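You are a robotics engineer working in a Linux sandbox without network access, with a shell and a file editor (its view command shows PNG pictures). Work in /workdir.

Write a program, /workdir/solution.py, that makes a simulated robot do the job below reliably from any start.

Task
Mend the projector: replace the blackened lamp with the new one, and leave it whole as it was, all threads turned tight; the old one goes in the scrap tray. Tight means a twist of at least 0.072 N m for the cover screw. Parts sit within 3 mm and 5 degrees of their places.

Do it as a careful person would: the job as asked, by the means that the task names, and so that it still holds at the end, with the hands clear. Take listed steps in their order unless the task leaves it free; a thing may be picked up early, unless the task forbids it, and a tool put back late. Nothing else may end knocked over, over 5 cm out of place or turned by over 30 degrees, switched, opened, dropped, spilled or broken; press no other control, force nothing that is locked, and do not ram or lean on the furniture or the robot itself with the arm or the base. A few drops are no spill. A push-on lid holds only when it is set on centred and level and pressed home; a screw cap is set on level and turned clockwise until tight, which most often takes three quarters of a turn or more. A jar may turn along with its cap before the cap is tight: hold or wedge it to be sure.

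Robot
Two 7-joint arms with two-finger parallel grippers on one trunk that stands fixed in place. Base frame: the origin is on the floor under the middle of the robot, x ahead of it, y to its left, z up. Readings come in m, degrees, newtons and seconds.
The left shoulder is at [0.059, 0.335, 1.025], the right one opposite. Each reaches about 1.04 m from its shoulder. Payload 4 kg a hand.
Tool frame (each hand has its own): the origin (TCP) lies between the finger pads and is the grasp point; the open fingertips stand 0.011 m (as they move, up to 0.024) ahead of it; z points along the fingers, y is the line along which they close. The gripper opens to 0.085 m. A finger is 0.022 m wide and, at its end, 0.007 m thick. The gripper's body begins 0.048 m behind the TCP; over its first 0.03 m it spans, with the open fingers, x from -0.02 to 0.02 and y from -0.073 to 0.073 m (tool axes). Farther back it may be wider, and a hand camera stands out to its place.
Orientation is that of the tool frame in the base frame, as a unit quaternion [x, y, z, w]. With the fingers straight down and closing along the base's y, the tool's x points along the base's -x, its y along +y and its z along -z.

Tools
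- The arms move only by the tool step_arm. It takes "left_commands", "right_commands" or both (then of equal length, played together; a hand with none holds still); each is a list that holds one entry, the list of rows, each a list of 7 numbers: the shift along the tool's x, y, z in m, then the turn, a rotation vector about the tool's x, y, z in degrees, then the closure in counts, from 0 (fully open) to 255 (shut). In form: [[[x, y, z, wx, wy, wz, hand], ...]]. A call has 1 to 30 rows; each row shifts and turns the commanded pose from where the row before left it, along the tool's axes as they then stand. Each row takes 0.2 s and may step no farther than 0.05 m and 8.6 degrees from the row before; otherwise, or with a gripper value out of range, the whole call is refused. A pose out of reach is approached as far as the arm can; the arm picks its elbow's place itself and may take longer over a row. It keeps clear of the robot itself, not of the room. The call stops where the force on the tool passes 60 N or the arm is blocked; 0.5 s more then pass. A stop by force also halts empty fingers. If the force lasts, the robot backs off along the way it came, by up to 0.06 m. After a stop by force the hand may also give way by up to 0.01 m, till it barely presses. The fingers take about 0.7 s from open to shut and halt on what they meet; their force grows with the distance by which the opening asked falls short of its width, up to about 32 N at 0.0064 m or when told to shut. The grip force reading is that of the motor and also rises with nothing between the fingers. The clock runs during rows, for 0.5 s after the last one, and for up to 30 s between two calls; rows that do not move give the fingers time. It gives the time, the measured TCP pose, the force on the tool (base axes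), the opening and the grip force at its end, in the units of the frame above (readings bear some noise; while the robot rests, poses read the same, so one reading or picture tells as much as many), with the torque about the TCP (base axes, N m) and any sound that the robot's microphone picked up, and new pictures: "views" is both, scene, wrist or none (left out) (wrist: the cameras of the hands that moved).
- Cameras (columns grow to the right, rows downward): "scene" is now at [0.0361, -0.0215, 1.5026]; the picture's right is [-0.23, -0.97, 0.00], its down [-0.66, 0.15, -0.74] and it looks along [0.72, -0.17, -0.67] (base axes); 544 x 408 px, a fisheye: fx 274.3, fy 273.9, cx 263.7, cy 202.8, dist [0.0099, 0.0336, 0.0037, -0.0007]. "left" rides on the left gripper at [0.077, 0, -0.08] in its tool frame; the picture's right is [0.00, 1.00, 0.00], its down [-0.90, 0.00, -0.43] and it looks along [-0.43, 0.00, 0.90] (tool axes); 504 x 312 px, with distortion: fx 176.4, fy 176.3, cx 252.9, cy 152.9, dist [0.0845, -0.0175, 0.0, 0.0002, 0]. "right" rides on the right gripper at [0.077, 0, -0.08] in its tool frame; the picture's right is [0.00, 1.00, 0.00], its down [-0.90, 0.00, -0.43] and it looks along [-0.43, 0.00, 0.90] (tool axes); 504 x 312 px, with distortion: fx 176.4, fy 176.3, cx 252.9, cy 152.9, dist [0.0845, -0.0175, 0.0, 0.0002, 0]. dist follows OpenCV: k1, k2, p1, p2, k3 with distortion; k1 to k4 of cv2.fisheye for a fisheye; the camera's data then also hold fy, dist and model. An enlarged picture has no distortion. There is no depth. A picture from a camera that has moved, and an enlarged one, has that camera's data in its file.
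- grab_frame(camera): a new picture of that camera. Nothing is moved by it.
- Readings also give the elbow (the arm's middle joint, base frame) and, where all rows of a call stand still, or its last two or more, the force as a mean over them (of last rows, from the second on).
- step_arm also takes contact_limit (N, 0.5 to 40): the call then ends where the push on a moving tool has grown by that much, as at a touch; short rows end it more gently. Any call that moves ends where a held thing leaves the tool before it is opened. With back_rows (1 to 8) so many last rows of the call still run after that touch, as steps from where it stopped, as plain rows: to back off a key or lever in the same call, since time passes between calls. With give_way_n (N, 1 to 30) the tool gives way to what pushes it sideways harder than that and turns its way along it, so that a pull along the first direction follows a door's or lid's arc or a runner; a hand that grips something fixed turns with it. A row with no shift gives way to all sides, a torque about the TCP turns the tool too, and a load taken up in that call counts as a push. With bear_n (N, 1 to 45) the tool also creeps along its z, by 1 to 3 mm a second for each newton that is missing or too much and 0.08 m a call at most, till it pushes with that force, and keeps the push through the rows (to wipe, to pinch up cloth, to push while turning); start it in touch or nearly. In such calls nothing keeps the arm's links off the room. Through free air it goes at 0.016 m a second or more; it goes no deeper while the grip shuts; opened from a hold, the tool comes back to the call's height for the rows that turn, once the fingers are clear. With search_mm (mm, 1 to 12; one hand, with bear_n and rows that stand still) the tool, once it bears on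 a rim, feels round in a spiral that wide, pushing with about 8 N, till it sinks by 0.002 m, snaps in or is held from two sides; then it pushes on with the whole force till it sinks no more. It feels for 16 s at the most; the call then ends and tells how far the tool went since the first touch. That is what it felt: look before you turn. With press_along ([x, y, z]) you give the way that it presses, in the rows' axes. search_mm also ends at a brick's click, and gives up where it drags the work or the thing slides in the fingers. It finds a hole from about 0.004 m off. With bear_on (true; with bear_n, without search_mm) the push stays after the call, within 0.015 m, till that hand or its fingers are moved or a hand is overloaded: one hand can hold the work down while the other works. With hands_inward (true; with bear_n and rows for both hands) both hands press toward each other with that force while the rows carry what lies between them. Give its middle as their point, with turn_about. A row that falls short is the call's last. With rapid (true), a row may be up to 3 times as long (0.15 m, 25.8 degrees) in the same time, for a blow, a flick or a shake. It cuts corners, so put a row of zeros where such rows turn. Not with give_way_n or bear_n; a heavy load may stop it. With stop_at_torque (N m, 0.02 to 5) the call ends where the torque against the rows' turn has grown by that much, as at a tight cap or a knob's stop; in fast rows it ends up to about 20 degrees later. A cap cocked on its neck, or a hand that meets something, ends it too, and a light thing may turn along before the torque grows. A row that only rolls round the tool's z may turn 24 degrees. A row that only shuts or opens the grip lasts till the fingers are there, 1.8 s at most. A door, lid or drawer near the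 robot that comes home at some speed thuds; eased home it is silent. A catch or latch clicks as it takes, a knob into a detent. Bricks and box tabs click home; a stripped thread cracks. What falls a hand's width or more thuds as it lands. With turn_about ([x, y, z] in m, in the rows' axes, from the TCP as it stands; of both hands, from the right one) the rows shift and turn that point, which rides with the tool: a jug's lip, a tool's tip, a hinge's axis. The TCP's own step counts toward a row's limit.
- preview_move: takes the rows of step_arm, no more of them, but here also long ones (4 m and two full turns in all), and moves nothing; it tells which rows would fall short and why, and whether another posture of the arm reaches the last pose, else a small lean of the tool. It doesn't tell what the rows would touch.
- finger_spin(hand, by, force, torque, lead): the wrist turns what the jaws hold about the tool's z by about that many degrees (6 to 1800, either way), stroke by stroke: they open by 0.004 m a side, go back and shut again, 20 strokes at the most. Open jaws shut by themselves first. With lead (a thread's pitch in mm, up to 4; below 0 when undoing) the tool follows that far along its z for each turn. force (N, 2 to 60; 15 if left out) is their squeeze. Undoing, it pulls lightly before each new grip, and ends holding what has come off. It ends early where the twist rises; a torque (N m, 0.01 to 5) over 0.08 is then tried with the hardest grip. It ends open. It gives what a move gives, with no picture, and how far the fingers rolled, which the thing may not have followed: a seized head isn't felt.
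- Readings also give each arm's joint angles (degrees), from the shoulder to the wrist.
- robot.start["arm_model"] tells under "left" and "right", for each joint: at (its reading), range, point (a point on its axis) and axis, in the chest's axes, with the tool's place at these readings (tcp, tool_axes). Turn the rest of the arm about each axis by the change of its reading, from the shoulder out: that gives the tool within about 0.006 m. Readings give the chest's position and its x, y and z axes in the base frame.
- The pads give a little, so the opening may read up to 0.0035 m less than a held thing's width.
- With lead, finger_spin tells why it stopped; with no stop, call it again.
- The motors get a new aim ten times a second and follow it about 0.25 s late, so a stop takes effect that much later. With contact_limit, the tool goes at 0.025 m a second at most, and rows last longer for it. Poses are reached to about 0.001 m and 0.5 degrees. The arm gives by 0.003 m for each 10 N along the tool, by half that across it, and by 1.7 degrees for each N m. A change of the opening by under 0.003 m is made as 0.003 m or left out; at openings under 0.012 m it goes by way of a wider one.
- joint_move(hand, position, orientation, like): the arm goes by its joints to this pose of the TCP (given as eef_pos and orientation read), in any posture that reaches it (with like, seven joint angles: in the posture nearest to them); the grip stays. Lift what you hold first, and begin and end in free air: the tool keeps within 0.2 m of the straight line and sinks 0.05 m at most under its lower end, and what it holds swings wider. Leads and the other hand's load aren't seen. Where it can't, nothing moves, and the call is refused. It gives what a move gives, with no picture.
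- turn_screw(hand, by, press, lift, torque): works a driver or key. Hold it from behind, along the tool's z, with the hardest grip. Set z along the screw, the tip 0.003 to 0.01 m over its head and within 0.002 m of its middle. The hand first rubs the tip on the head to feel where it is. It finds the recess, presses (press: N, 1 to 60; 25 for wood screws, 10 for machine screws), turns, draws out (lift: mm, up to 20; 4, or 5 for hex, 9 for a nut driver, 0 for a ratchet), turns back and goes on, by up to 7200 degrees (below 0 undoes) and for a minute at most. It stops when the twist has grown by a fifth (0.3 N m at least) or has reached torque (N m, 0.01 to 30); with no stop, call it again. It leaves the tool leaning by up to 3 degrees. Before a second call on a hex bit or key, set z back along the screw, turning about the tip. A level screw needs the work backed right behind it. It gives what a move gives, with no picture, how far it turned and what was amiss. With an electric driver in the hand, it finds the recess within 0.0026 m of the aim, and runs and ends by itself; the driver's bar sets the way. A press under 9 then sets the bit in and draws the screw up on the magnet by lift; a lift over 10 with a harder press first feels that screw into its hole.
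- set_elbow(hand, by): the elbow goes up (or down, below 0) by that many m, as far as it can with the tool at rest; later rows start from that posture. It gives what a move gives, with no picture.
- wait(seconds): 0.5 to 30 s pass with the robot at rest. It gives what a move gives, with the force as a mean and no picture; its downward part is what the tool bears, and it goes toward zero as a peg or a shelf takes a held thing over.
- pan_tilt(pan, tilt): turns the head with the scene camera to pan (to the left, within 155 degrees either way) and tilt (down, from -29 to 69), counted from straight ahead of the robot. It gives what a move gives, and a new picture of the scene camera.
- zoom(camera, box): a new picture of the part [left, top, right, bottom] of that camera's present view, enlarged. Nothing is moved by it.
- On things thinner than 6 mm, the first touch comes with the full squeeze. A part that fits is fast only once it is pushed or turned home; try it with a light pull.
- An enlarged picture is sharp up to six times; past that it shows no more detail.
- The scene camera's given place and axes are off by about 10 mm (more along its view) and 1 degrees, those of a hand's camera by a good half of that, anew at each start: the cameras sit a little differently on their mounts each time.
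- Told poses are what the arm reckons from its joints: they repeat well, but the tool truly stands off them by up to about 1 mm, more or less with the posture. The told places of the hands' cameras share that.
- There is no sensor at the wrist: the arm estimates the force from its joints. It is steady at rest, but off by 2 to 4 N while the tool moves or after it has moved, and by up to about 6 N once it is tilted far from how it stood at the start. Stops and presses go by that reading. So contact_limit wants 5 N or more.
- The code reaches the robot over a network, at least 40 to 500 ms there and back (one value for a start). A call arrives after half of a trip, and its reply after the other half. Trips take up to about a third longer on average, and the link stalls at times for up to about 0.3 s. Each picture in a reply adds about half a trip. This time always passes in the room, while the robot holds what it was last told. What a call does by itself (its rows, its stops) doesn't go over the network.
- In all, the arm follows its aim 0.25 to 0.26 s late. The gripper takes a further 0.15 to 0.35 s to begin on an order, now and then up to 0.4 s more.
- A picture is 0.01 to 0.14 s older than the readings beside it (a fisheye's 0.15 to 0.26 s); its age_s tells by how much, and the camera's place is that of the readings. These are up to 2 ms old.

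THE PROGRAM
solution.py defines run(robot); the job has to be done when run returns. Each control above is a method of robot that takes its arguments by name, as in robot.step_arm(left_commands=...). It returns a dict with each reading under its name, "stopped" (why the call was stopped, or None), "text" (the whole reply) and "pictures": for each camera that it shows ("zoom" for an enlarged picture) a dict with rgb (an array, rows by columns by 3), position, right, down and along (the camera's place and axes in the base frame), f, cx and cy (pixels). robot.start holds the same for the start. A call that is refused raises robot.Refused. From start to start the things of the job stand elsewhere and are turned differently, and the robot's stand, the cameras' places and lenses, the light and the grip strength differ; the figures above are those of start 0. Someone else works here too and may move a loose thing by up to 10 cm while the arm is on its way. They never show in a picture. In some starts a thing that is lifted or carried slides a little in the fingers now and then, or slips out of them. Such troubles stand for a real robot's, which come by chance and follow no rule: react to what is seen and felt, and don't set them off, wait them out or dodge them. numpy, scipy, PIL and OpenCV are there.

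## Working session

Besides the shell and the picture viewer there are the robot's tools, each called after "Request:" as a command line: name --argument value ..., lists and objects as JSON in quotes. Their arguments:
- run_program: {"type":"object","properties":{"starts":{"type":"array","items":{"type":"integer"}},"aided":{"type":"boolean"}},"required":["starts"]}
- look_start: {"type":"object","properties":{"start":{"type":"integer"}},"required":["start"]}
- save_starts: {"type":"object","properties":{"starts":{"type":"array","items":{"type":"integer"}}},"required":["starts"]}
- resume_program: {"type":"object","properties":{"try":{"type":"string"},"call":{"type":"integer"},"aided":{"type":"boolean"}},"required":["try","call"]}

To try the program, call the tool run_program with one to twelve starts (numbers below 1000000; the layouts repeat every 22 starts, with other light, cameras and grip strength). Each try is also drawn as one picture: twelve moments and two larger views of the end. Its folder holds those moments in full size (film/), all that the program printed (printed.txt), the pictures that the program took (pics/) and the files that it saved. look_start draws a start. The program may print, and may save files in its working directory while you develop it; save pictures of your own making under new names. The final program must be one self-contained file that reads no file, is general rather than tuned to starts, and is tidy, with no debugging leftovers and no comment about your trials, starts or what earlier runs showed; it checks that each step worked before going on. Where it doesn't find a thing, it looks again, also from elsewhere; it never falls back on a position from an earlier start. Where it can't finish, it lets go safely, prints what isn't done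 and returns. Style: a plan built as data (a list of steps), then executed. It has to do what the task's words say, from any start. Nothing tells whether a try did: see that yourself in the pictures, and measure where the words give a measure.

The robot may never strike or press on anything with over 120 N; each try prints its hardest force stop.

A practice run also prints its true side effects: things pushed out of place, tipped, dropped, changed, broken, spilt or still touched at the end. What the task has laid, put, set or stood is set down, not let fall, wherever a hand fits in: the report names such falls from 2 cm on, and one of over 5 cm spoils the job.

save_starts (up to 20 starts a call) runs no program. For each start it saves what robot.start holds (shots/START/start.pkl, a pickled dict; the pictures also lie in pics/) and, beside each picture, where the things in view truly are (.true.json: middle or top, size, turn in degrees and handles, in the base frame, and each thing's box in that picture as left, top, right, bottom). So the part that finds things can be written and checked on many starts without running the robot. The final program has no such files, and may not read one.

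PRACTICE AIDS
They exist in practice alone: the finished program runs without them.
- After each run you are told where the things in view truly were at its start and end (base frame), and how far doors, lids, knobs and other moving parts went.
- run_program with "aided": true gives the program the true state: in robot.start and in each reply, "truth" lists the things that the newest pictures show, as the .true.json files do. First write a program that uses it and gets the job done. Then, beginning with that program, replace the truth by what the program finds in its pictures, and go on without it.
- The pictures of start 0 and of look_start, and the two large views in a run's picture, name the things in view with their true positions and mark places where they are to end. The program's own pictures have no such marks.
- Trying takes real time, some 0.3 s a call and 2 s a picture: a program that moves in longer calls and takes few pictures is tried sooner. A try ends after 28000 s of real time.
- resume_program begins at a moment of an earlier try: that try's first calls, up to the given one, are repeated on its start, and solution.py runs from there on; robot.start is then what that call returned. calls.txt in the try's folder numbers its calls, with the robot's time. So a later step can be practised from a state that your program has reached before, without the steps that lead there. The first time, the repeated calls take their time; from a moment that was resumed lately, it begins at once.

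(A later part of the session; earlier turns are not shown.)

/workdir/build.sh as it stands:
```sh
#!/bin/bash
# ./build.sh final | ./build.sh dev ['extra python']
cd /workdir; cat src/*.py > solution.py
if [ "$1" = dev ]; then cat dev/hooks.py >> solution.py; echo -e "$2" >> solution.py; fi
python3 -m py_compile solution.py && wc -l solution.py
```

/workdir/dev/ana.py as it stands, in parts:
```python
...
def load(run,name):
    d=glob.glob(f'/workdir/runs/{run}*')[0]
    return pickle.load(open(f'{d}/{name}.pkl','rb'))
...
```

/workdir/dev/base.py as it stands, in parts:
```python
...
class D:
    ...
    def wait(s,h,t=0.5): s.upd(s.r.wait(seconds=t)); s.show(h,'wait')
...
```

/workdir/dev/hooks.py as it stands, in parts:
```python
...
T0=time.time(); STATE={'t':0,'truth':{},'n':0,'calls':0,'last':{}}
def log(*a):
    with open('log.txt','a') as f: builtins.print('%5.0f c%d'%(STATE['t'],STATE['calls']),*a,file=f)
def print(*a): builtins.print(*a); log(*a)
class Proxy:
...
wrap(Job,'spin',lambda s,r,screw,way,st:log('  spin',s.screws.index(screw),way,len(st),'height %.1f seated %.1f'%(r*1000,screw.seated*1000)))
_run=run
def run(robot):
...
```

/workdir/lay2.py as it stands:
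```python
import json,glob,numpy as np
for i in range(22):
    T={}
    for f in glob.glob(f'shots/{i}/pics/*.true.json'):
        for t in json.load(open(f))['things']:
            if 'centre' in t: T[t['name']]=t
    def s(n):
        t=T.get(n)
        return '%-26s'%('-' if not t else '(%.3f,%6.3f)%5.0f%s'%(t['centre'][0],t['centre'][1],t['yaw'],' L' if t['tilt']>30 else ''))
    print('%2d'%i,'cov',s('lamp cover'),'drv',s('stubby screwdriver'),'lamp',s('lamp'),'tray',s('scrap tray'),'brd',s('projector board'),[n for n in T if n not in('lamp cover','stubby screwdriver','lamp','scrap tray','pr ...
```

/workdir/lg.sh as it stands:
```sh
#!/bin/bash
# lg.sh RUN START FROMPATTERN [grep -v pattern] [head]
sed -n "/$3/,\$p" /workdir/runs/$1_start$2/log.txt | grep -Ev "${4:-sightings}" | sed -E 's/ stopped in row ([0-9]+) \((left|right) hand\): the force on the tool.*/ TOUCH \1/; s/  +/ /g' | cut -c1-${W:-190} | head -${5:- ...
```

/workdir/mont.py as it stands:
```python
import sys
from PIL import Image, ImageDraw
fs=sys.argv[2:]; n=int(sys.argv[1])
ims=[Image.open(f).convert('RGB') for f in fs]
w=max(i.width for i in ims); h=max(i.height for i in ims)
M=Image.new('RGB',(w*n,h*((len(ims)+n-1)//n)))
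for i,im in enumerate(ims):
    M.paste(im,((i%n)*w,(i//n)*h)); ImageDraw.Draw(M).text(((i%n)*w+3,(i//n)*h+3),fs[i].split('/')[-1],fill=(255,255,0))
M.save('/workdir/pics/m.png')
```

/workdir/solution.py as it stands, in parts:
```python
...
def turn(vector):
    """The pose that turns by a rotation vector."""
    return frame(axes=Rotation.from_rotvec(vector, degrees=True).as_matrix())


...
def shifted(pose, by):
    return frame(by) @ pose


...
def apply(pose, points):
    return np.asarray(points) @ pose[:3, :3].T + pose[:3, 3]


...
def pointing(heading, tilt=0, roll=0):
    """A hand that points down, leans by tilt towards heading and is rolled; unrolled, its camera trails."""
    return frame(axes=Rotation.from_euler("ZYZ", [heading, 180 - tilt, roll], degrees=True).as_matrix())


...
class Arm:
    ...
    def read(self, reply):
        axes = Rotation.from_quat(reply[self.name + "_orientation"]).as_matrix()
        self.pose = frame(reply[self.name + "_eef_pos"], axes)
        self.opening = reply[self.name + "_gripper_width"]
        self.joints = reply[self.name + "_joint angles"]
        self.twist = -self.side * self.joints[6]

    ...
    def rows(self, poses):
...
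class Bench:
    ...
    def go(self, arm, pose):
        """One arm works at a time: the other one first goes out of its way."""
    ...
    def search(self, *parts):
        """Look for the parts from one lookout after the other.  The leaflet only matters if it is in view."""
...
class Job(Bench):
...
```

```bash
cd /workdir && for s in 16 21 13; do echo "=== $s"; W=210 ./lg.sh 035 $s 'STEP break' 'sightings|examine| grip |preview ev' 70 | sed -E 's/\{[^}]*\}//' ; done
```

```text
=== 16
 148 c133 STEP break the cover screws loose real 158
 153 c138 slots 0 v066 score 0.71 bearing 59.5 off [-0.8 0.2] true [59.0] [(-31.0, 0, 0.887, [-1.0, -0.5])]
 158 c143 slots 1 v068 score 0.83 bearing 58.7 off [ 0.5 -0.3] true [59.0] [(-31.0, 0, 0.887, [-0.4, -1.0])]
 158 c143 grasp screwdriver cost 3.9 left [0.7476 0.3557 0.7773] tilt 15 posture [ 0.642 60.557 52.575 -63.346]
 178 c157 taken screwdriver w 0.0355 g 20.7 j [-7.5, 54.8, 0.5, 54.9, -14.6, 62.4, 61.3]
 197 c169 left 11  [0.6317, 0.4173, 0.9642] F [-1.0, 1.5, 1.4] T -0.2 w 0.0355 g 20.2 j [-34, 43, 6, 103, -86, 72, -37] TOUCH 9
 203 c170 left 25  [0.6282, 0.4045, 0.9639] F [-0.8, -1.1, 3.3] T -0.13 w 0.0355 g 19.6 j [21, 35, 34, 138, -176, 57, -21] 
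 204 c171 left 3  [0.6278, 0.4059, 0.9638] F [-0.1, 0.8, 5.1] T -0.32 w 0.0355 g 19.5 j [16, 35, 34, 138, -165, 61, -23] 
 206 c172 left 7  [0.6282, 0.4061, 0.9739] F [-0.9, 2.0, 0.8] T -0.45 w 0.0355 g 19.8 j [17, 33, 35, 137, -165, 57, -23] 
 213 c178 preview left hand would fall short: row 4, 5 (row 4: joint 4 at its end (1 is at the shoulder); short by 0.002 m and 6.0 degrees
 213 c179 preview left hand would fall short: row 5 (row 5: joint 4 at its end (1 is at the shoulder); short by 0.002 m and 7.0 degrees; n
 220 c185 left 11  [0.5538, 0.4285, 0.9631] F [0.2, 1.9, 3.8] T -0.2 w 0.0355 g 20.4 j [-30, 41, 24, 113, -85, 87, -27] TOUCH 11
 223 c186 left 15  [0.5497, 0.4223, 0.9632] F [-1.1, 0.2, 4.4] T -0.23 w 0.0355 g 19.7 j [-21, 33, 23, 141, -121, 76, -14] 
 225 c187 left 3  [0.5497, 0.4235, 0.9629] F [-0.2, -0.1, 5.9] T -0.09 w 0.0355 g 19.4 j [-24, 34, 24, 137, -114, 77, -16] 
 227 c188 left 7  [0.5504, 0.4232, 0.9741] F [-0.4, 1.2, 0.8] T -0.39 w 0.0355 g 19.9 j [-24, 32, 24, 137, -112, 75, -18] 
 251 c200 left 29  [0.7483, 0.3553, 0.7779] F [-0.5, 1.3, 2.1] T 0.13 w 0.0355 g 19.6 j [-1, 61, 16, 59, -31, 57, 72] TOUCH 23
 262 c210 slots 0 v077 score 0.85 bearing 14.3 off [-0.8 0.2] true [14.0] [(14.0, 0, 0.888, [-0.5, -0.5])]
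 267 c215 slots 1 v079 score 0.86 bearing 80.1 off [ 0.3 -0.4] true [80.0] [(-10.0, 0, 0.887, [-0.1, -1.3])]
 267 c215 grasp screwdriver cost 3.7 left [0.7486 0.3556 0.777 ] tilt 15 posture [ 0.642 60.696 52.665 -63.138]
 288 c229 taken screwdriver w 0.0355 g 19.5 j [-1.0, 55.6, 16.9, 54.5, -29.4, 65.8, 68.2]
 297 c234 preview left hand would fall short: row 4, 5, 6 (row 4: joint 4 at its end (1 is at the shoulder); short by 0.003 m and 13.0 deg
 297 c235 preview left hand would fall short: row 4, 5, 6 (row 4: joint 4 at its end (1 is at the shoulder); short by 0.001 m and 5.0 degr
 297 c236 preview left hand would fall short: row 4, 5 (row 4: joint 4 at its end (1 is at the shoulder); short by 0.001 m and 5.0 degrees
 297 c236 TROUBLE the arm cannot swing the driver round the screw ['drive_screws', 'drive']
 297 c236 STEP break the cover screws loose real 300
 318 c246 left 29  [0.7488, 0.3549, 0.7773] F [-0.4, 0.2, 2.9] T 0.08 w 0.0355 g 20.0 j [0, 61, 17, 60, -33, 56, 72] TOUCH 22
 330 c256 slots 1 v085 score 0.87 bearing 80.2 off [ 0.4 -0.3] true [80.0] [(-10.0, 0, 0.887, [-0.2, -1.1])]
 330 c256 grasp screwdriver cost 3.7 left [0.7493 0.3551 0.777 ] tilt 15 posture [ 0.643 60.779 52.753 -63.044]
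 351 c270 taken screwdriver w 0.0355 g 20.3 j [-0.6, 55.2, 17.4, 55.6, -29.8, 64.9, 68.7]
 360 c275 preview left hand would fall short: row 4, 5, 6 (row 4: joint 4 at its end (1 is at the shoulder); short by 0.003 m and 13.0 deg
 360 c276 preview left hand would fall short: row 4, 5, 6 (row 4: joint 4 at its end (1 is at the shoulder); short by 0.001 m and 5.0 degr
 360 c277 preview left hand would fall short: row 4, 5 (row 4: joint 4 at its end (1 is at the shoulder); short by 0.001 m and 5.0 degrees
 360 c277 TROUBLE the arm cannot swing the driver round the screw ['drive_screws', 'drive']
 360 c277 Could not break the cover screws loose: the arm cannot swing the driver round the screw.
 360 c277 END real 354
=== 21
 98 c71 STEP break the cover screws loose real 103
 104 c76 slots 0 v023 score 0.86 bearing 81.3 off [0. 0.5] true [81.0] [(-99.0, 0, 0.887, [1.2, 0.9])]
 108 c81 slots 1 v025 score 0.86 bearing 81.0 off [-0. -0.8] true [81.0] [(-99.0, 0, 0.887, [1.0, -0.4])]
 108 c81 grasp screwdriver cost 1.0 right [ 0.66 -0.0658 0.7792] tilt 10 posture [ 0.682 66.324 74.076 -118.373]
 131 c95 taken screwdriver w 0.0356 g 26.8 j [34.4, 62.1, 22.2, 39.6, -10.0, 84.0, -108.8]
 137 c100 preview right hand would fall short: row 5, 6 (row 5: joint 4 at its end (1 is at the shoulder); short by 0.002 m and 6.0 degree
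 150 c109 right 11  [0.6927, 0.0458, 0.9625] F [0.7, -0.5, 0.5] T 0.12 w 0.0356 g 26.9 j [80, 70, 60, 72, -150, -39, -102] TOUCH 11
 156 c110 right 25  [0.6935, 0.0322, 0.9625] F [2.0, 0.0, 3.8] T 0.14 w 0.0356 g 26.7 j [72, 84, 90, 111, -158, 72, -92] 
 157 c111 right 3  [0.6927, 0.0331, 0.9623] F [1.2, -2.4, 4.4] T 0.37 w 0.0356 g 26.6 j [76, 84, 90, 111, -158, 63, -94] 
 159 c112 right 7  [0.693, 0.0331, 0.9716] F [2.5, -1.5, -1.8] T 0.37 w 0.0356 g 26.6 j [76, 82, 91, 111, -156, 63, -95] 
 166 c118 preview right hand would fall short: row 5, 6 (row 5: joint 4 at its end (1 is at the shoulder); short by 0.003 m and 4.0 degree
 178 c127 right 11  [0.6748, 0.1222, 0.9628] F [0.8, -1.0, -1.0] T 0.14 w 0.0356 g 26.2 j [78, 73, 55, 55, -153, -54, -98] TOUCH 9
 184 c128 right 25  [0.6756, 0.1086, 0.9623] F [-0.2, -1.7, 4.9] T 0.07 w 0.0356 g 26.8 j [80, 84, 90, 106, -157, 59, -97] 
 185 c129 right 3  [0.6754, 0.1098, 0.9624] F [1.3, -2.4, 5.5] T 0.08 w 0.0356 g 26.8 j [83, 84, 89, 105, -156, 51, -100] 
 187 c130 right 7  [0.6748, 0.1117, 0.9704] F [1.5, -0.1, -0.6] T 0.13 w 0.0356 g 25.9 j [83, 83, 90, 105, -154, 51, -101] 
 209 c142 right 29  [0.6608, -0.0652, 0.7789] F [0.0, -0.4, 3.0] T 0.14 w 0.0356 g 26.3 j [50, 84, 93, 50, -79, 94, -86] TOUCH 23
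 222 c152 slots 0 v034 score 0.84 bearing 34.7 off [-0.1 0.6] true [35.0] [(-55.0, 0, 0.888, [1.2, 0.6])]
 226 c157 slots 1 v036 score 0.83 bearing 36.5 off [-0. -0.7] true [36.0] [(-54.0, 0, 0.888, [0.9, -0.2])]
 226 c157 STEP undo the first screw real 237
 245 c165 left 19  [0.6996, 0.0602, 0.9078] F [-1.8, -1.1, 1.2] T 0.15 w 0.0 g 17.2 j [24, 60, 4, 34, -4, 84, 3] TOUCH 18
 251 c169 left 19  [0.7049, 0.0398, 0.9115] F [-0.5, -0.1, 1.9] T -0.01 w 0.0 g 17.3 j [25, 63, 4, 25, -4, 88, 1] TOUCH 13
 274 c185 left 19  [0.7049, 0.0401, 0.9113] F [-0.2, 0.5, 0.5] T 0.06 w 0.0 g 16.5 j [30, 64, 28, 26, -26, 90, 7] TOUCH 14
 278 c188 spin 0 1 7 height -0.2 seated 3.7
 285 c192 left 19  [0.7008, 0.0598, 0.9077] F [-1.9, 0.9, 1.1] T 0.1 w 0.0 g 16.8 j [30, 61, 28, 33, -24, 86, 10] TOUCH 18
 357 c222 left 19  [0.7049, 0.04, 0.9139] F [-0.8, -1.1, 0.7] T 0.1 w 0.0 g 16.8 j [30, 64, 29, 26, -26, 90, 7] TOUCH 12
 361 c225 spin 0 1 4 height 2.5 seated 3.7
 361 c225 STEP undo the second screw real 379
 372 c232 left 19  [0.6934, 0.0958, 0.9072] F [-2.0, 0.6, 1.9] T 0.19 w 0.0 g 17.0 j [27, 60, 27, 35, -23, 88, 7] TOUCH 18
 379 c236 left 19  [0.6889, 0.1167, 0.9111] F [-3.1, -0.5, 1.3] T 0.08 w 0.0 g 16.9 j [26, 58, 27, 40, -22, 86, 10] TOUCH 14
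 484 c277 left 19  [0.6889, 0.1168, 0.9143] F [-1.8, 0.0, -0.8] T 0.14 w 0.0 g 17.5 j [33, 61, 52, 41, -43, 90, 17] TOUCH 13
 488 c280 spin 1 1 7 height 3.2 seated 3.9
 488 c280 STEP take the cover off real 531
 499 c286 spots v040 [[0.51, 0.53], [0.55, 0.58], [0.61, 0.61], [0.69, 0.63], [0.56, 0.64], [0.57, 0.52], [0.53, 0.47], [0.62, -0.21], [0.62, 0.55], [0.72, 0.57], [0.69, -0.22]]
 499 c286 grasp cover cost 2.2 left [0.6972 0.0788 0.8692] tilt 5 posture [ 0.699 61.983 80.912 -80.721]
 520 c299 left 9  [0.6961, 0.078, 0.8718] F [-2.3, -3.0, -8.4] T 0.01 w 0.054 g 27.0 j [28, 63, 33, 37, -34, 85, 92] TOUCH 9
 520 c300 TROUBLE the cover is still held fast ['set_aside', 'carry', 'g', 'take']
 527 c304 STEP take the cover off real 560
 535 c309 spots v042 [[0.51, 0.55], [0.56, 0.59], [0.63, 0.62], [0.69, 0.63], [0.54, 0.49], [0.58, 0.53], [0.52, 0.64], [0.56, 0.3], [0.62, -0.21], [0.72, 0.57], [0.69, -0.22], [0.64, 0.56]]
 535 c309 grasp cover cost 2.2 left [0.6969 0.0782 0.8689] tilt 5 posture [ 0.699 61.992 80.896 -80.926]
 555 c322 left 9  [0.6953, 0.0783, 0.8714] F [0.7, -0.2, -2.5] T -0.14 w 0.054 g 26.4 j [29, 62, 35, 40, -36, 84, 92] TOUCH 6
 556 c323 TROUBLE the cover is still held fast ['set_aside', 'carry', 'g', 'take']
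 556 c323 Could not take the cover off: the cover is still held fast.
 556 c323 END real 586
=== 13
 110 c69 STEP break the cover screws loose real 108
 117 c74 slots 0 v023 score 0.85 bearing 12.4 off [-0.4 0.4] true [13.0] [(-77.0, 0, 0.887, [-0.1, 0.3])]
 122 c79 slots 1 v025 score 0.88 bearing 13.0 off [ 0. -0.6] true [13.0] [(-77.0, 0, 0.887, [-0.3, -0.3])]
 122 c79 grasp screwdriver cost 1.0 right [ 0.6541 -0.0646 0.78 ] tilt 10 posture [ 0.68 65.839 74.051 -121.318]
 153 c95 taken screwdriver w 0.036 g 29.3 j [36.9, 62.1, 29.1, 41.0, -16.2, 84.4, -109.4]
 173 c108 right 11  [0.7216, 0.0526, 0.9649] F [3.8, 0.1, 0.4] T -0.25 w 0.036 g 28.8 j [82, 73, 73, 90, -176, 2, -74] TOUCH 10
 179 c109 right 25  [0.7271, 0.04, 0.964] F [-0.7, -2.3, 5.5] T -0.34 w 0.0355 g 29.1 j [50, 66, 64, 95, -143, 82, -64] 
 180 c110 right 3  [0.7263, 0.0408, 0.9639] F [2.6, -1.7, 5.3] T -0.06 w 0.0355 g 29.0 j [53, 66, 64, 99, -146, 78, -63] 
 182 c111 right 7  [0.7253, 0.0422, 0.9706] F [1.9, 0.6, 0.0] T -0.07 w 0.0355 g 29.0 j [53, 65, 66, 98, -145, 77, -65] 
 199 c122 right 11  [0.6751, 0.1165, 0.9645] F [2.9, -0.1, 0.7] T -0.01 w 0.0355 g 29.2 j [89, 74, 72, 86, -151, -8, -102] TOUCH 10
 205 c123 right 25  [0.6824, 0.1024, 0.9631] F [1.3, -0.4, 5.2] T -0.34 w 0.0355 g 29.2 j [64, 82, 85, 100, -159, 89, -83] 
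 206 c124 right 3  [0.6812, 0.1036, 0.9633] F [0.9, -2.5, 6.5] T -0.08 w 0.0355 g 28.3 j [68, 82, 86, 103, -160, 83, -85] 
 208 c125 right 7  [0.6808, 0.1045, 0.9706] F [1.8, 1.3, -1.5] T -0.17 w 0.0355 g 28.7 j [68, 81, 86, 103, -158, 83, -85] 
 230 c135 right 29  [0.6548, -0.0633, 0.7792] F [2.8, 0.9, 0.6] T 0.19 w 0.0355 g 29.0 j [50, 83, 89, 52, -76, 92, -88] TOUCH 27
 251 c147 slots 0 v034 score 0.87 bearing 59.1 off [-0.3 0.5] true [60.0] [(-30.0, 0, 0.888, [-0.1, 0.2])]
 256 c152 slots 1 v036 score 0.88 bearing 58.0 off [ 0. -0.5] true [58.0] [(-32.0, 0, 0.888, [-0.4, -0.2])]
 256 c152 STEP undo the first screw real 249
 270 c159 left 19  [0.7217, 0.0685, 0.9088] F [0.7, 0.0, 2.4] T -0.16 w 0.0 g 19.2 j [22, 59, 4, 35, -4, 79, 3] TOUCH 17
 276 c163 left 19  [0.7341, 0.0516, 0.912] F [-0.1, -0.4, 2.0] T -0.08 w 0.0 g 19.2 j [23, 63, 4, 26, -4, 84, 1] TOUCH 15
 299 c176 left 19  [0.7342, 0.0514, 0.9118] F [-0.2, -0.7, 1.5] T 0.08 w 0.0 g 19.3 j [28, 64, 28, 25, -25, 87, 6] TOUCH 16
 303 c179 spin 0 1 7 height -0.2 seated 3.2
 311 c183 left 19  [0.7222, 0.0689, 0.9086] F [0.2, 0.1, 1.7] T -0.07 w 0.0 g 19.3 j [28, 60, 27, 36, -24, 81, 10] TOUCH 18
 340 c200 left 19  [0.7338, 0.0517, 0.9118] F [-1.1, 0.7, 2.3] T -0.17 w 0.0 g 19.1 j [28, 64, 30, 26, -28, 86, 7] TOUCH 16
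 344 c203 spin 0 1 4 height 0.0 seated 3.2
 352 c207 left 19  [0.7217, 0.0689, 0.9087] F [0.0, -0.1, 0.9] T -0.04 w 0.0 g 18.7 j [29, 60, 29, 37, -26, 80, 11] TOUCH 18
 379 c224 left 19  [0.7345, 0.0519, 0.9118] F [-1.0, -0.1, 1.2] T -0.06 w 0.0 g 19.0 j [28, 64, 28, 25, -26, 86, 7] TOUCH 16
 383 c227 spin 0 1 4 height -0.1 seated 3.2
 383 c227 TROUBLE the screw does not come up ['undo_screw']
 386 c229 STEP undo the first screw real 352
 397 c235 left 19  [0.7217, 0.0692, 0.9086] F [0.1, 0.3, 2.1] T -0.04 w 0.0 g 18.9 j [29, 60, 26, 36, -24, 80, 10] TOUCH 18
 424 c252 left 19  [0.734, 0.052, 0.9117] F [-0.6, -0.2, 2.1] T -0.08 w 0.0 g 19.6 j [28, 64, 29, 26, -26, 85, 7] TOUCH 15
 429 c255 spin 0 1 7 height -0.1 seated 3.2
 437 c259 left 19  [0.7214, 0.0685, 0.9088] F [0.6, 0.0, 1.3] T -0.06 w 0.0 g 19.0 j [29, 60, 28, 37, -25, 80, 10] TOUCH 18
 465 c276 left 19  [0.7342, 0.0517, 0.912] F [-0.7, -0.5, 1.2] T 0.01 w 0.0 g 18.6 j [27, 64, 26, 26, -24, 86, 7] TOUCH 14
 469 c279 spin 0 1 4 height 0.0 seated 3.2
 477 c283 left 19  [0.7223, 0.0694, 0.9088] F [-0.5, 0.1, 1.1] T 0.05 w 0.0 g 19.2 j [28, 60, 26, 37, -23, 80, 10] TOUCH 18
 505 c300 left 19  [0.7332, 0.052, 0.9119] F [-0.5, -0.2, 0.8] T -0.08 w 0.0 g 18.9 j [28, 64, 31, 26, -28, 86, 7] TOUCH 15
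 509 c303 spin 0 1 4 height -0.1 seated 3.2
 509 c303 TROUBLE the screw does not come up ['undo_screw']
 509 c303 Could not undo the first screw: the screw does not come up.
 509 c303 END real 450
```

```bash
cd /workdir && ls shots | tr '\n' ' '; ls shots/2 shots/2/pics; python3 mont.py 2 shots/2/pics/*scene.png shots/10/pics/*scene.png shots/18/pics/*scene.png shots/20/pics/*scene.png; python3 lay2.py | head -40
```

```text
0 1 10 11 12 13 14 15 16 17 18 19 2 20 21 22 23 3 4 5 6 7 8 9 shots/2:
pics
start.pkl

shots/2/pics:
000_left.json
000_left.png
000_left.true.json
000_right.json
000_right.png
000_right.true.json
000_scene.json
000_scene.png
000_scene.true.json
 0 cov (0.646,-0.004)  -82        drv (0.673,-0.190)  -84        lamp (0.787,-0.163)  168        tray (0.707, 0.282)  -72        brd (0.675,-0.250)  -84        []
 1 cov (0.562, 0.389)  -62        drv (0.755, 0.325)  -50        lamp (0.819, 0.433)  -78        tray (0.437, 0.664)  -56        brd -                          []
 2 cov (0.611, 0.091)  -76        drv -                          lamp (0.843,-0.049)  -90 L      tray (0.671, 0.380) -122        brd -                          []
 3 cov (0.628,-0.013) -117        drv -                          lamp (0.842,-0.182)  -92        tray -                          brd -                          []
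 4 cov (0.645,-0.013)  -86        drv (0.723,-0.200)  -84        lamp (0.822,-0.138)   -8        tray -                          brd -                          []
 5 cov (0.639,-0.025) -100        drv (0.705,-0.190)  -91        lamp (0.803,-0.198)  113        tray -                          brd (0.699,-0.250)  -91        []
 6 cov (0.670, 0.084) -116        drv (0.682,-0.105)  -87        lamp (0.730,-0.056)   50        tray -                          brd (0.680,-0.166)  -87        []
 7 cov (0.640,-0.013)  -69        drv (0.684,-0.193)  -86        lamp (0.799,-0.164)   41        tray -                          brd -                          []
 8 cov (0.586, 0.004)  -78        drv (0.649,-0.183)  -84        lamp (0.712,-0.168)   93        tray -                          brd (0.650,-0.243)  -84        []
 9 cov (0.583, 0.077) -107        drv (0.670,-0.095)  -90        lamp (0.808,-0.055)  116        tray (0.689, 0.415)  -80        brd (0.665,-0.155)  -90        []
10 cov (0.565, 0.386)  -45        drv -                          lamp (0.841, 0.478)  145 L      tray (0.480, 0.657)  -41        brd -                          []
11 cov (0.668, 0.029) -100        drv -                          lamp (0.764,-0.151)   42        tray (0.688, 0.319) -112        brd -                          []
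12 cov (0.595,-0.019) -105        drv (0.676,-0.213)  -84        lamp (0.743,-0.150)   43        tray -                          brd (0.677,-0.273)  -84        []
13 cov (0.714, 0.083)  -77        drv (0.655,-0.092)  -89        lamp (0.594,-0.044)   70        tray -                          brd (0.651,-0.152)  -89        []
14 cov (0.638,-0.027)  -89        drv (0.728,-0.212)  -91        lamp (0.808,-0.183)  -91        tray -                          brd -                          []
15 cov (0.564, 0.014)  -92        drv (0.668,-0.162)  -87        lamp (0.778,-0.141)   48        tray (0.722, 0.260) -107        brd (0.665,-0.222)  -87        []
16 cov (0.603, 0.412)  -31        drv -                          lamp (0.675, 0.317) -106        tray (0.431, 0.690)  -32        brd -                          []
17 cov (0.647,-0.021) -113        drv -                          lamp (0.728,-0.159)   39        tray (0.675, 0.271) -102        brd -                          []
18 cov (0.600, 0.086)  -79        drv -                          lamp (0.833,-0.030)   93 L      tray (0.681, 0.392) -110        brd -                          []
19 cov (0.577,-0.026) -111        drv -                          lamp (0.824,-0.186)    0        tray -                          brd -                          []
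20 cov (0.705,-0.118)  -78        drv (0.672,-0.315)  -95        lamp (0.837,-0.314)  -97 L      tray (0.676, 0.170) -100        brd (0.661,-0.374)  -95        []
21 cov (0.698, 0.078)  -99        drv (0.663,-0.094)  -86        lamp (0.715,-0.073)   23        tray (0.680, 0.396) -121        brd (0.662,-0.154)  -86        []
```

View /workdir/pics/m.png

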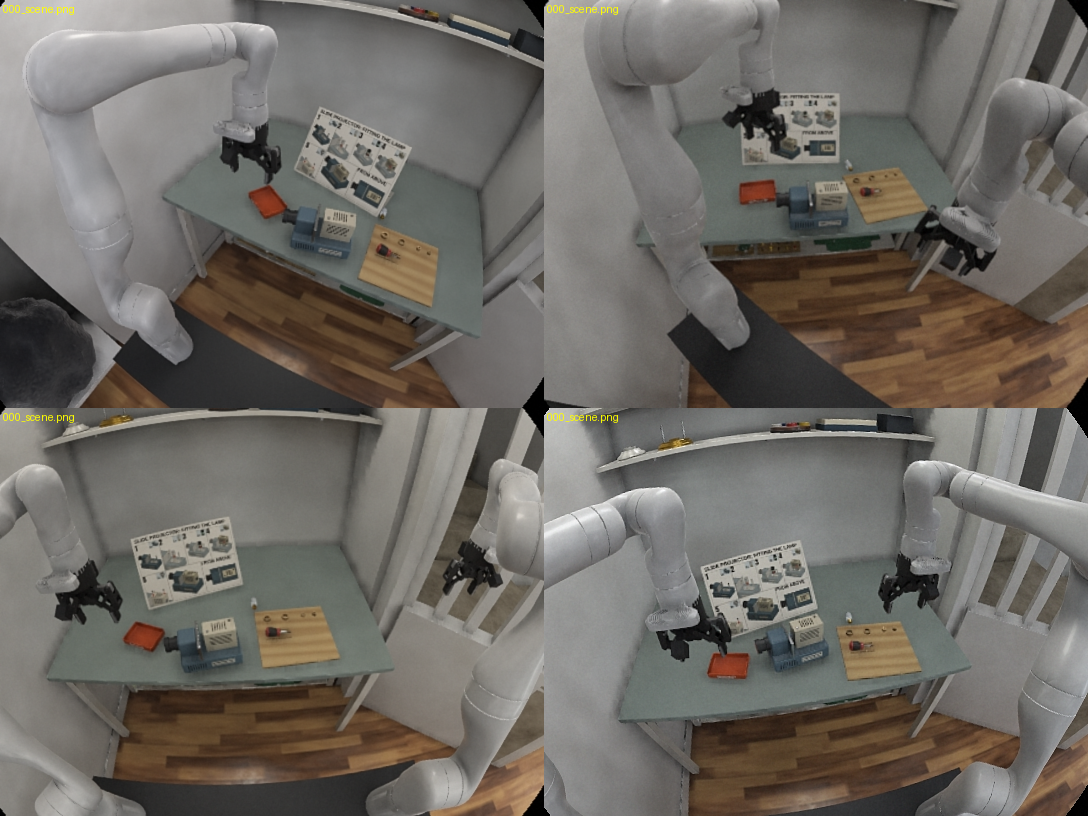

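```bash
cd /workdir && W=170 ./lg.sh 035 1 'STEP find' 'xxx' 9; W=150 ./lg.sh 035 16 'STEP find' 'xxx' 66 | cut -c1-150 | grep -v "score 0.[0-3]"; head -20 runs/035_start1/calls.txt | cut -c1-120
```

```text
 14 c9 STEP find the projector, the scrap tray, the screwdriver and the new lamp real 10
 18 c15 sightings projector 2.6s v001 [(0.68, [0.912, 0.652, 0.829]), (0.52, [0.522, 0.417, 0.829]), (0.46, [0.512, 0.426, 0.827])]
 18 c16 examine left projector v002 score 0.36 [0.8939 0.6438 0.8248] d 0.71 err [404.4 240.2 17.6] yaw -139.8/-62.0 tilt 0.0/0
 18 c17 examine left projector v003 score 0.79 [0.5591 0.3953 0.8082] d 0.39 err [-3.4 6.1 1. ] yaw -62.6/-62.0 tilt 0.0/0
 18 c18 examine left projector v004 score 0.10 [0.5018 0.3614 0.8176] d 0.35 err [-44.2 -22.1 10.4] yaw -79.3/-62.0 tilt 0.0/0
 18 c18 Traceback (most recent call last):
 File "solution.py", line 1430, in run
 try: _run(Proxy(robot))
 ~~~~^^^^^^^^^^^^^^
 14 c9 STEP find the projector, the scrap tray, the screwdriver and the new lamp real 12
 17 c15 sightings projector 1.8s v001 [(0.91, [0.958, 0.601, 0.831]), (0.62, [0.98, 0.447, 0.824]), (0.53, [0.975, 0.439, 0.827])]
 25 c25 sightings projector 1.4s v005 [(0.64, [0.939, -0.644, 0.824]), (0.54, [0.935, -0.625, 0.823]), (0.49, [0.981, -0.62, 0.826])]
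 35 c35 sightings projector 2.0s v009 [(0.58, [0.381, 0.041, 0.823]), (0.55, [0.534, 0.366, 0.826]), (0.47, [0.63, 0.313, 0.819])]
 46 c45 sightings projector 2.0s v013 [(0.62, [0.397, -0.007, 0.824]), (0.5, [0.573, 0.276, 0.82]), (0.48, [0.56, 0.358, 0.829])]
 58 c55 sightings projector 1.9s v017 [(0.84, [0.557, 0.444, 0.824]), (0.52, [0.477, 0.546, 0.822]), (0.51, [0.458, 0.251, 0.826])]
 58 c56 examine left projector v018 score 0.98 [0.6042 0.413 0.8074] d 0.40 err [1.1 0.4 0.2] yaw -30.8/-31.0 tilt 0.0/0
 58 c56 sightings leaflet 0.8s v019 [(0.99, [0.816, 0.672, 0.875]), (0.54, [0.767, 0.189, 0.878]), (0.42, [0.644, 0.224, 0.876])]
 58 c57 examine left leaflet v020 score 0.99 [0.8143 0.6704 0.876 ] d 0.42 
 58 c57 sightings scrap tray 1.3s v021 [(0.98, [0.43, 0.692, 0.752]), (0.62, [0.44, 0.704, 0.751]), (0.59, [0.453, 0.648, 0.753])]
 58 c58 examine left scrap tray v022 score 0.90 [0.4302 0.6918 0.7394] d 0.58 no truth
 58 c58 sightings screwdriver 2.7s v023 [(0.91, [0.769, 0.334, 0.761]), (0.83, [0.773, 0.338, 0.761]), (0.75, [0.743, 0.364, 0.761])]
 58 c59 examine left screwdriver v024 score 0.76 [0.8007 0.2989 0.7563] d 0.49 err [0.9 0.7 0.5] yaw 132.4/-47.0 tilt 83.5/0
 58 c60 examine left screwdriver v025 score 0.72 [0.8034 0.3013 0.7556] d 0.49 err [ 1.9 1.4 -0.2] yaw 135.4/-47.0 tilt 83.5/0
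 58 c61 examine left screwdriver v026 score 0.55 [0.711 0.3982 0.7552] d 0.45 err [-25.6 30.2 -0.6] yaw -48.0/-47.0 tilt 83.5/0
 58 c61 sightings new lamp 2.6s v027 [(0.56, [0.78, 0.008, 0.754]), (0.55, [0.791, 0.44, 0.754]), (0.55, [0.78, 0.439, 0.773])]
 58 c62 examine left new lamp v028 score 0.40 [0.7575 0.027 0.7546] d 0.62 err [ 104.5 -308.1 -21.4] yaw -39.4/-106.0 tilt 90.0/0
 72 c67 examine left screwdriver v031 score 0.67 [0.7994 0.299 0.7552] d 0.35 err [-0.3 0.8 -0.6] yaw 132.4/-47.0 tilt 83.5/0
 76 c74 sightings new lamp 1.7s v032 [(0.6, [0.687, 0.141, 0.754]), (0.54, [0.825, 0.395, 0.754]), (0.53, [0.731, 0.203, 0.755])]
 90 c84 sightings new lamp 0.6s v036 [(0.6, [0.478, 0.136, 0.754]), (0.54, [0.48, 0.131, 0.754]), (0.49, [0.582, 0.035, 0.754])]
 90 c85 examine right new lamp v037 score 0.74 [0.4621 0.114 0.7544] d 0.74 err [-192.6 -183. -21.6] yaw 44.7/-106.0 tilt 90.0/0
 90 c86 examine right new lamp v038 score 0.74 [0.46 0.113 0.7537] d 0.74 err [-194.7 -184. -22.3] yaw 44.7/-106.0 tilt 90.0/0
 112 c100 sightings new lamp 0.2s v042 [(0.01, [0.66, -0.051, 0.754]), (0.0, [0.607, -0.093, 0.754])]
 112 c100 TROUBLE found no new lamp ['survey', 'search']
 112 c100 STEP find the projector, the scrap tray, the screwdriver and the new lamp real 121
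 121 c107 sightings projector 0.9s v043 [(0.75, [0.551, 0.439, 0.816]), (0.56, [0.988, 0.452, 0.814]), (0.55, [0.525, 0.374, 0.811])]
 121 c108 examine left projector v044 score 0.99 [0.6041 0.4112 0.807 ] d 0.42 err [ 1. -1.4 -0.2] yaw -30.7/-31.0 tilt 0.0/0
 121 c108 sightings leaflet 0.4s v045 [(0.99, [0.815, 0.667, 0.874]), (0.48, [1.082, 1.109, 0.875]), (0.4, [0.83, -0.132, 0.876])]
 121 c109 examine left leaflet v046 score 0.99 [0.8133 0.6671 0.8749] d 0.66 
 121 c109 sightings scrap tray 0.7s v047 [(0.59, [0.801, 0.37, 0.752]), (0.54, [0.882, 0.286, 0.752]), (0.46, [0.83, 0.341, 0.753])]
 121 c110 examine left scrap tray v048 score 0.55 [0.8037 0.3708 0.74 ] d 0.55 no truth
 121 c111 examine left scrap tray v049 score 0.49 [0.8826 0.2872 0.7399] d 0.59 no truth
 121 c112 examine left scrap tray v050 score 0.40 [0.8261 0.3459 0.7406] d 0.56 no truth
 121 c112 sightings screwdriver 1.7s v051 [(0.89, [0.768, 0.33, 0.76]), (0.74, [0.743, 0.362, 0.761]), (0.71, [0.748, 0.365, 0.76])]
 121 c113 examine left screwdriver v052 score 0.68 [0.8057 0.3027 0.7553] d 0.53 err [ 1.7 -0. -0.6] yaw 139.9/-47.0 tilt 83.5/0
 121 c114 examine left screwdriver v053 score 0.58 [0.7144 0.4001 0.7554] d 0.50 err [-25.9 29. -0.5] yaw -54.1/-47.0 tilt 83.5/0
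 121 c115 examine left screwdriver v054 score 0.54 [0.7191 0.4035 0.7555] d 0.50 err [-24.3 30.4 -0.4] yaw -58.5/-47.0 tilt 83.5/0
 121 c115 sightings new lamp 1.5s v055 [(0.69, [0.679, 0.317, 0.772]), (0.63, [0.746, 0.401, 0.772]), (0.54, [0.687, 0.32, 0.754])]
 121 c116 examine left new lamp v056 score 0.85 [0.6779 0.3165 0.7458] d 0.46 err [ 2.9 -0.5 -1.7] yaw 0.0/-106.0 tilt 0.0/0
 136 c119 examine left screwdriver v057 score 0.60 [0.8013 0.3015 0.7562] d 0.34 err [-0.5 1.3 0.4] yaw 135.8/-47.0 tilt 83.5/0
 139 c126 sightings scrap tray 0.9s v058 [(0.97, [0.43, 0.692, 0.752]), (0.64, [0.438, 0.704, 0.751]), (0.59, [0.707, 0.312, 0.752])]
 139 c127 examine left scrap tray v059 score 0.92 [0.4299 0.692 0.7391] d 0.57 no truth
 139 c127 sightings screwdriver 2.3s v060 [(0.91, [0.769, 0.333, 0.76]), (0.82, [0.765, 0.33, 0.76]), (0.79, [0.742, 0.361, 0.761])]
 139 c128 examine left screwdriver v061 score 0.76 [0.8007 0.2985 0.7564] d 0.48 err [1. 0.3 0.6] yaw 132.4/-47.0 tilt 83.5/0
 139 c129 examine left screwdriver v062 score 0.75 [0.8007 0.2986 0.7565] d 0.48 err [1. 0.3 0.7] yaw 132.4/-47.0 tilt 83.5/0
 139 c130 examine left screwdriver v063 score 0.55 [0.7072 0.3939 0.755 ] d 0.44 err [-26.9 28.3 -0.8] yaw -43.9/-47.0 tilt 83.5/0
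1 6.6 s step_arm
2 9.7 s step_arm
3 9.8 s zoom
4 10.0 s zoom
5 10.2 s zoom
6 14.5 s step_arm
7 14.6 s zoom
8 14.8 s zoom
9 15.0 s zoom
10 17.8 s step_arm
11 17.9 s zoom
12 18.1 s zoom
13 18.3 s zoom
14 18.5 s zoom
15 18.8 s zoom
16 20.2 s zoom
17 20.7 s zoom
18 21.2 s zoom
```

```bash
cd /workdir && python3 mont.py 2 runs/035_start16/v001*.jpg runs/035_start16/v017*.jpg runs/035_start16/v043*.jpg runs/035_start16/v057*.jpg runs/035_start1/v001*.jpg runs/035_start1/v003*.jpg; grep -E "mount" runs/035_*/log.txt | cut -c1-110
```

```text
runs/035_start1/log.txt:   10 c5   mount left [-0.7 -5.7  7.1] [ 0.51 -0.09  0.1 ] 0.99
runs/035_start1/log.txt:   14 c9   mount right [-6.2  0.1 10.4] [ 0.53 -0.05 -0.76] 0.92
runs/035_start10/log.txt:   10 c5   mount left [ -0.3   4.6 -10.3] [-0.31 -0.19  0.17] 0.97
runs/035_start10/log.txt:   14 c9   mount right [-3.4  6.3 -0.4] [ 0.15  0.84 -0.45] 0.98
runs/035_start13/log.txt:   10 c5   mount left [-8.   2.6  7.6] [ 0.07 -0.11  0.13] 0.95
runs/035_start13/log.txt:   14 c9   mount right [-4.8  1.1  1.8] [-0.33 -0.13  0.05] 0.98
runs/035_start16/log.txt:   10 c5   mount left [-4.2 -4.1  4.2] [ 1.22  0.17 -0.1 ] 0.99
runs/035_start16/log.txt:   14 c9   mount right [ 3.5 -0.2  2.1] [ 0.13 -0.59 -0.32] 0.95
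runs/035_start19/log.txt:    3 c4   mount left [  5.    1.5 -11.3] [-0.41 -0.01  0.71] 0.96
runs/035_start19/log.txt:    7 c8   mount right [-4.7  3.   1.9] [ 0.18 -0.26 -0.23] 0.98
runs/035_start2/log.txt:    2 c4   mount left [ 4.7 -2.2 -0.7] [-0.38  0.11 -0.76] 0.98
runs/035_start2/log.txt:   12 c9   mount right [-5.7  1.8  4.9] [0.07 0.14 0.66] 0.98
runs/035_start20/log.txt:    3 c4   mount left [-0.3  4.5 -1. ] [-0.26 -0.01  0.19] 0.98
runs/035_start20/log.txt:    7 c8   mount right [-1.4  7.1  0.5] [ 0.43 -0.33 -0.1 ] 0.99
runs/035_start21/log.txt:    9 c5   mount left [-5.6  0.9  5.5] [0.18 0.06 0.71] 0.98
runs/035_start21/log.txt:   12 c9   mount right [ 2.8 -4.4  6.4] [ 0.18  0.03 -0.08] 0.98
runs/035_start3/log.txt:    3 c4   mount left [  1.9   3.7 -13.2] [-0.18  0.06  0.52] 0.96
runs/035_start3/log.txt:    6 c8   mount right [-3.3 -4.3 -1.3] [ 0.51  0.04 -0.73] 0.98
runs/035_start6/log.txt:   10 c5   mount left [7.2 5.1 4.7] [0.36 0.26 0.15] 0.98
runs/035_start6/log.txt:   13 c9   mount right [  0.6  -1.4 -10.5] [-0.54  0.28 -0.08] 0.97
```

View /workdir/pics/m.png

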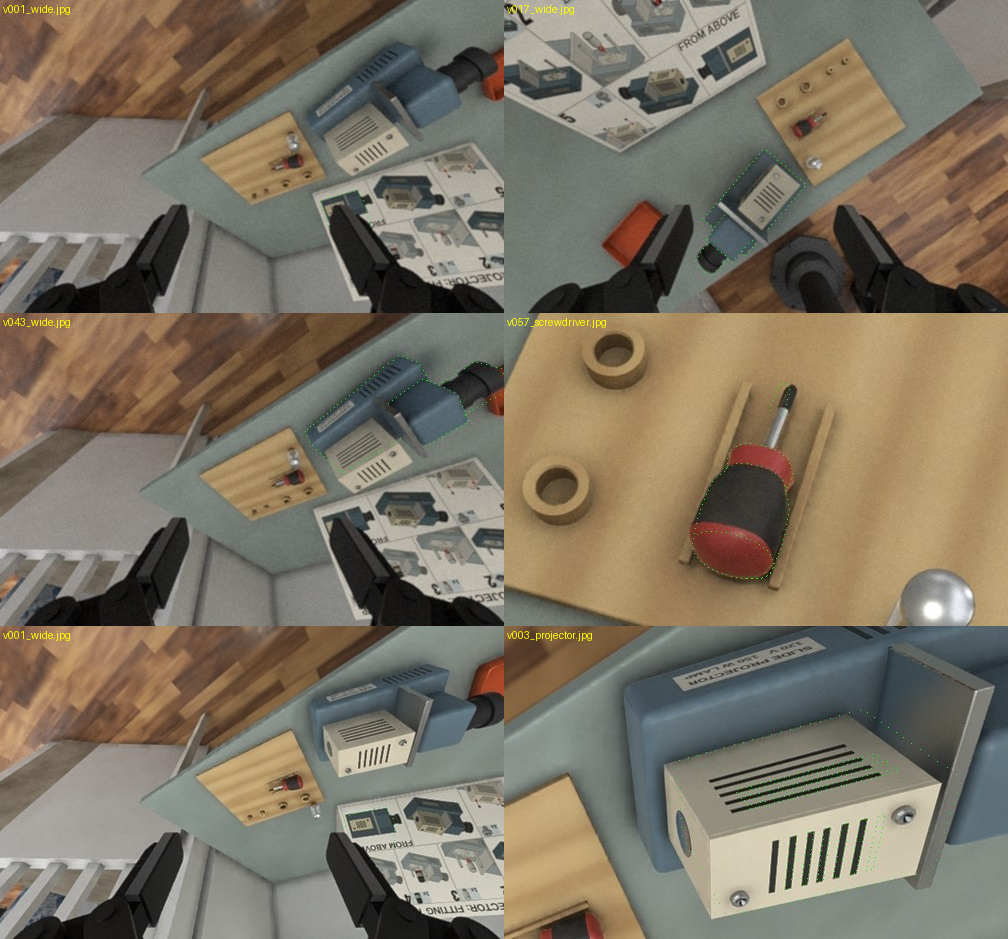

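```bash
cd /workdir && python3 - <<'E'
s=open('dev/hooks.py').read()
i=s.index("_run=run")
s=s[:i]+'''import pickle,base64,zlib
PARTS=['projector','leaflet','tray','driver','new_lamp','old_lamp','shield','cover']
class Pk(pickle.Pickler):
    def persistent_id(s,o):
        j=STATE['job']
        if o is j.arms[0].robot: return 'robot'
        for n in PARTS:
            if o is getattr(j,n): return n
        for i,a in enumerate(j.arms):
            if o is a: return 'arm%d'%i
def snapshot(job,name):
    import io
    d=dict(job={k:v for k,v in vars(job).items() if k not in PARTS+['arms','parts','screws']},screws=[vars(s) for s in job.screws],
      arms=[{k:({a:b for a,b in v.items() if a!='rgb'} if k=='lens' else v) for k,v in vars(a).items()} for a in job.arms],
      parts={n:{k:v for k,v in vars(getattr(job,n)).items() if k in('pose','origin','lost_at')} for n in PARTS},calls=STATE['calls'])
    f=io.BytesIO(); Pk(f).dump(d); open('snap_%s_c%d.pkl'%(name,STATE['calls']),'wb').write(f.getvalue())
def restore(job,blob):
    import io
    class U(pickle.Unpickler):
        def persistent_load(s,n): return job.arms[0].robot if n=='robot' else job.arms[int(n[3])] if n.startswith('arm') else getattr(job,n)
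    d=U(io.BytesIO(blob)).load(); vars(job).update(d['job'])
    for s,v in zip(job.screws,d['screws']): vars(s).update(v)
    for a,v in zip(job.arms,d['arms']): vars(a).update(v)
    for n,v in d['parts'].items(): vars(getattr(job,n)).update(v)
    STATE['calls']=d['calls']
RESUME=None; EXPERIMENT=None
_ji=Job.__init__
def ji(s,robot):
    if RESUME:
        r=robot.wait(seconds=0.5); r['pictures']={'left':None,'right':None}; robot.start=r
    _ji(s,robot); STATE['job']=s
    if RESUME:
        restore(s,zlib.decompress(base64.b64decode(RESUME))); STATE['calls']+=1
        for a in s.arms: a.read(r)
Job.__init__=ji
_run=run
def run(robot):
    global PLAN
    def mk(i,st):
        def act(job,*a):
            log('STEP',i,st.task,'real %.0f'%(time.time()-T0)); snapshot(job,'%02d'%i)
            try: getattr(job,st.action.__name__)(*a)
            except Trouble as e: log('TROUBLE',e,[f.name for f in traceback.extract_tb(e.__traceback__) if f.name!='g'][1:]); snapshot(job,'trouble'); raise
        return st._replace(action=act)
    PLAN=[mk(i,s) for i,s in enumerate(PLAN) if KEEP(i)]
    try:
        _run(Proxy(robot))
        if EXPERIMENT: EXPERIMENT(STATE['job'])
    except Exception: log(traceback.format_exc()); raise
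    log('END real %.0f'%(time.time()-T0))
KEEP=lambda i:True
'''
open('dev/hooks.py','w').write(s)
E
cat > resume.sh <<'E'
#!/bin/bash
# resume.sh SNAPFILE 'extra python' : dev build that restores the snapshot
cd /workdir; b=$(python3 -c "import zlib,base64,sys;print(base64.b64encode(zlib.compress(open('$1','rb').read())).decode())")
n=$(basename $1 | sed -E 's/snap_0?([0-9]+)_.*/\1/'); case $n in snap*) n=99;; esac
./build.sh dev "RESUME='$b'\nKEEP=lambda i:i>=$n\n$2"
E
chmod +x resume.sh
cat > dev/x1.py <<'E'
KEEP=lambda i:i<1
def EXPERIMENT(job):
    arm=job.arms[0]; job.table=0.74; job.at_work=None
    for R,b in ((0.49,12),(0.53,12),(0.62,0),(0.78,-15)):
        hole=arm.shoulder*[1,1,0]+apply(turn(b*Z),R*X)+0.97*Z
        for tilt in (68,58,53,48,40):
            def at(h): return shifted(pointing(b+h,tilt),hole)
            try: job.go(arm,at(-60))
            except Trouble as e: log('R',R,tilt,'fail',e); continue
            out=[]
            for way,n in ((1,30),(-1,12)):
                t=robot_preview(arm,[at(-60+way*5*k) for k in range(1,n+1)])
                import re
                m=re.search(r'short: row (\d+)',t)
                out.append((-60+way*5*(int(m[1])-1), re.search(r'\((row.*?);',t)[1][:40]) if m else (-60+way*5*n,'all'))
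            log('RANGE',R,tilt,[round(a) for a in arm.joints],out)
def robot_preview(arm,poses):
    return arm.robot.r.preview_move(**{arm.name+'_commands':[arm.rows(poses)]})['text']
E
./build.sh dev; cat dev/x1.py >> solution.py
```

```text
1471 solution.py
```

Request:
run_program --starts '[0]' --aided true

```text
start 0: the program ran to its end; ended at 59 s after 76 calls; force stops 0; side effects: none; picture: runs/036_start0/film.png
truly, at the start (base frame, m): projector middle [0.638, 0.055, 0.81], turned -82.0 degrees; lamp middle [0.787, -0.163, 0.776], turned 168.0 degrees; lamp cover middle [0.646, -0.004, 0.843], turned -82.0 degrees; cover screw middle [0.666, -0.038, 0.882], turned -82.0 degrees; cover screw middle [0.626, 0.03, 0.882], turned -82.0 degrees; scrap tray top [0.707, 0.282, 0.744], turned -72.0 degrees; scrap tray middle [0.707, 0.282, 0.752], turned -72.0 degrees; stubby screwdriver middle [0.673, -0.19, 0.764], turned -84.0 degrees; projector board middle [0.675, -0.25, 0.75], turned -84.0 degrees
truly, at the end (base frame, m): projector middle [0.638, 0.055, 0.81], turned -82.0 degrees; lamp middle [0.787, -0.163, 0.776], turned 168.0 degrees; lamp cover middle [0.646, -0.004, 0.843], turned -82.0 degrees; cover screw middle [0.666, -0.038, 0.882], turned -82.0 degrees; cover screw middle [0.626, 0.03, 0.882], turned -82.0 degrees; scrap tray top [0.707, 0.282, 0.744], turned -72.0 degrees; projector leaflet middle [0.964, -0.013, 0.873], turned -83.0 degrees; scrap tray middle [0.707, 0.282, 0.752], turned -72.0 degrees; stubby screwdriver middle [0.673, -0.19, 0.764], turned -84.0 degrees; projector board middle [0.675, -0.25, 0.75], turned -84.0 degrees
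The projector is mended.
```

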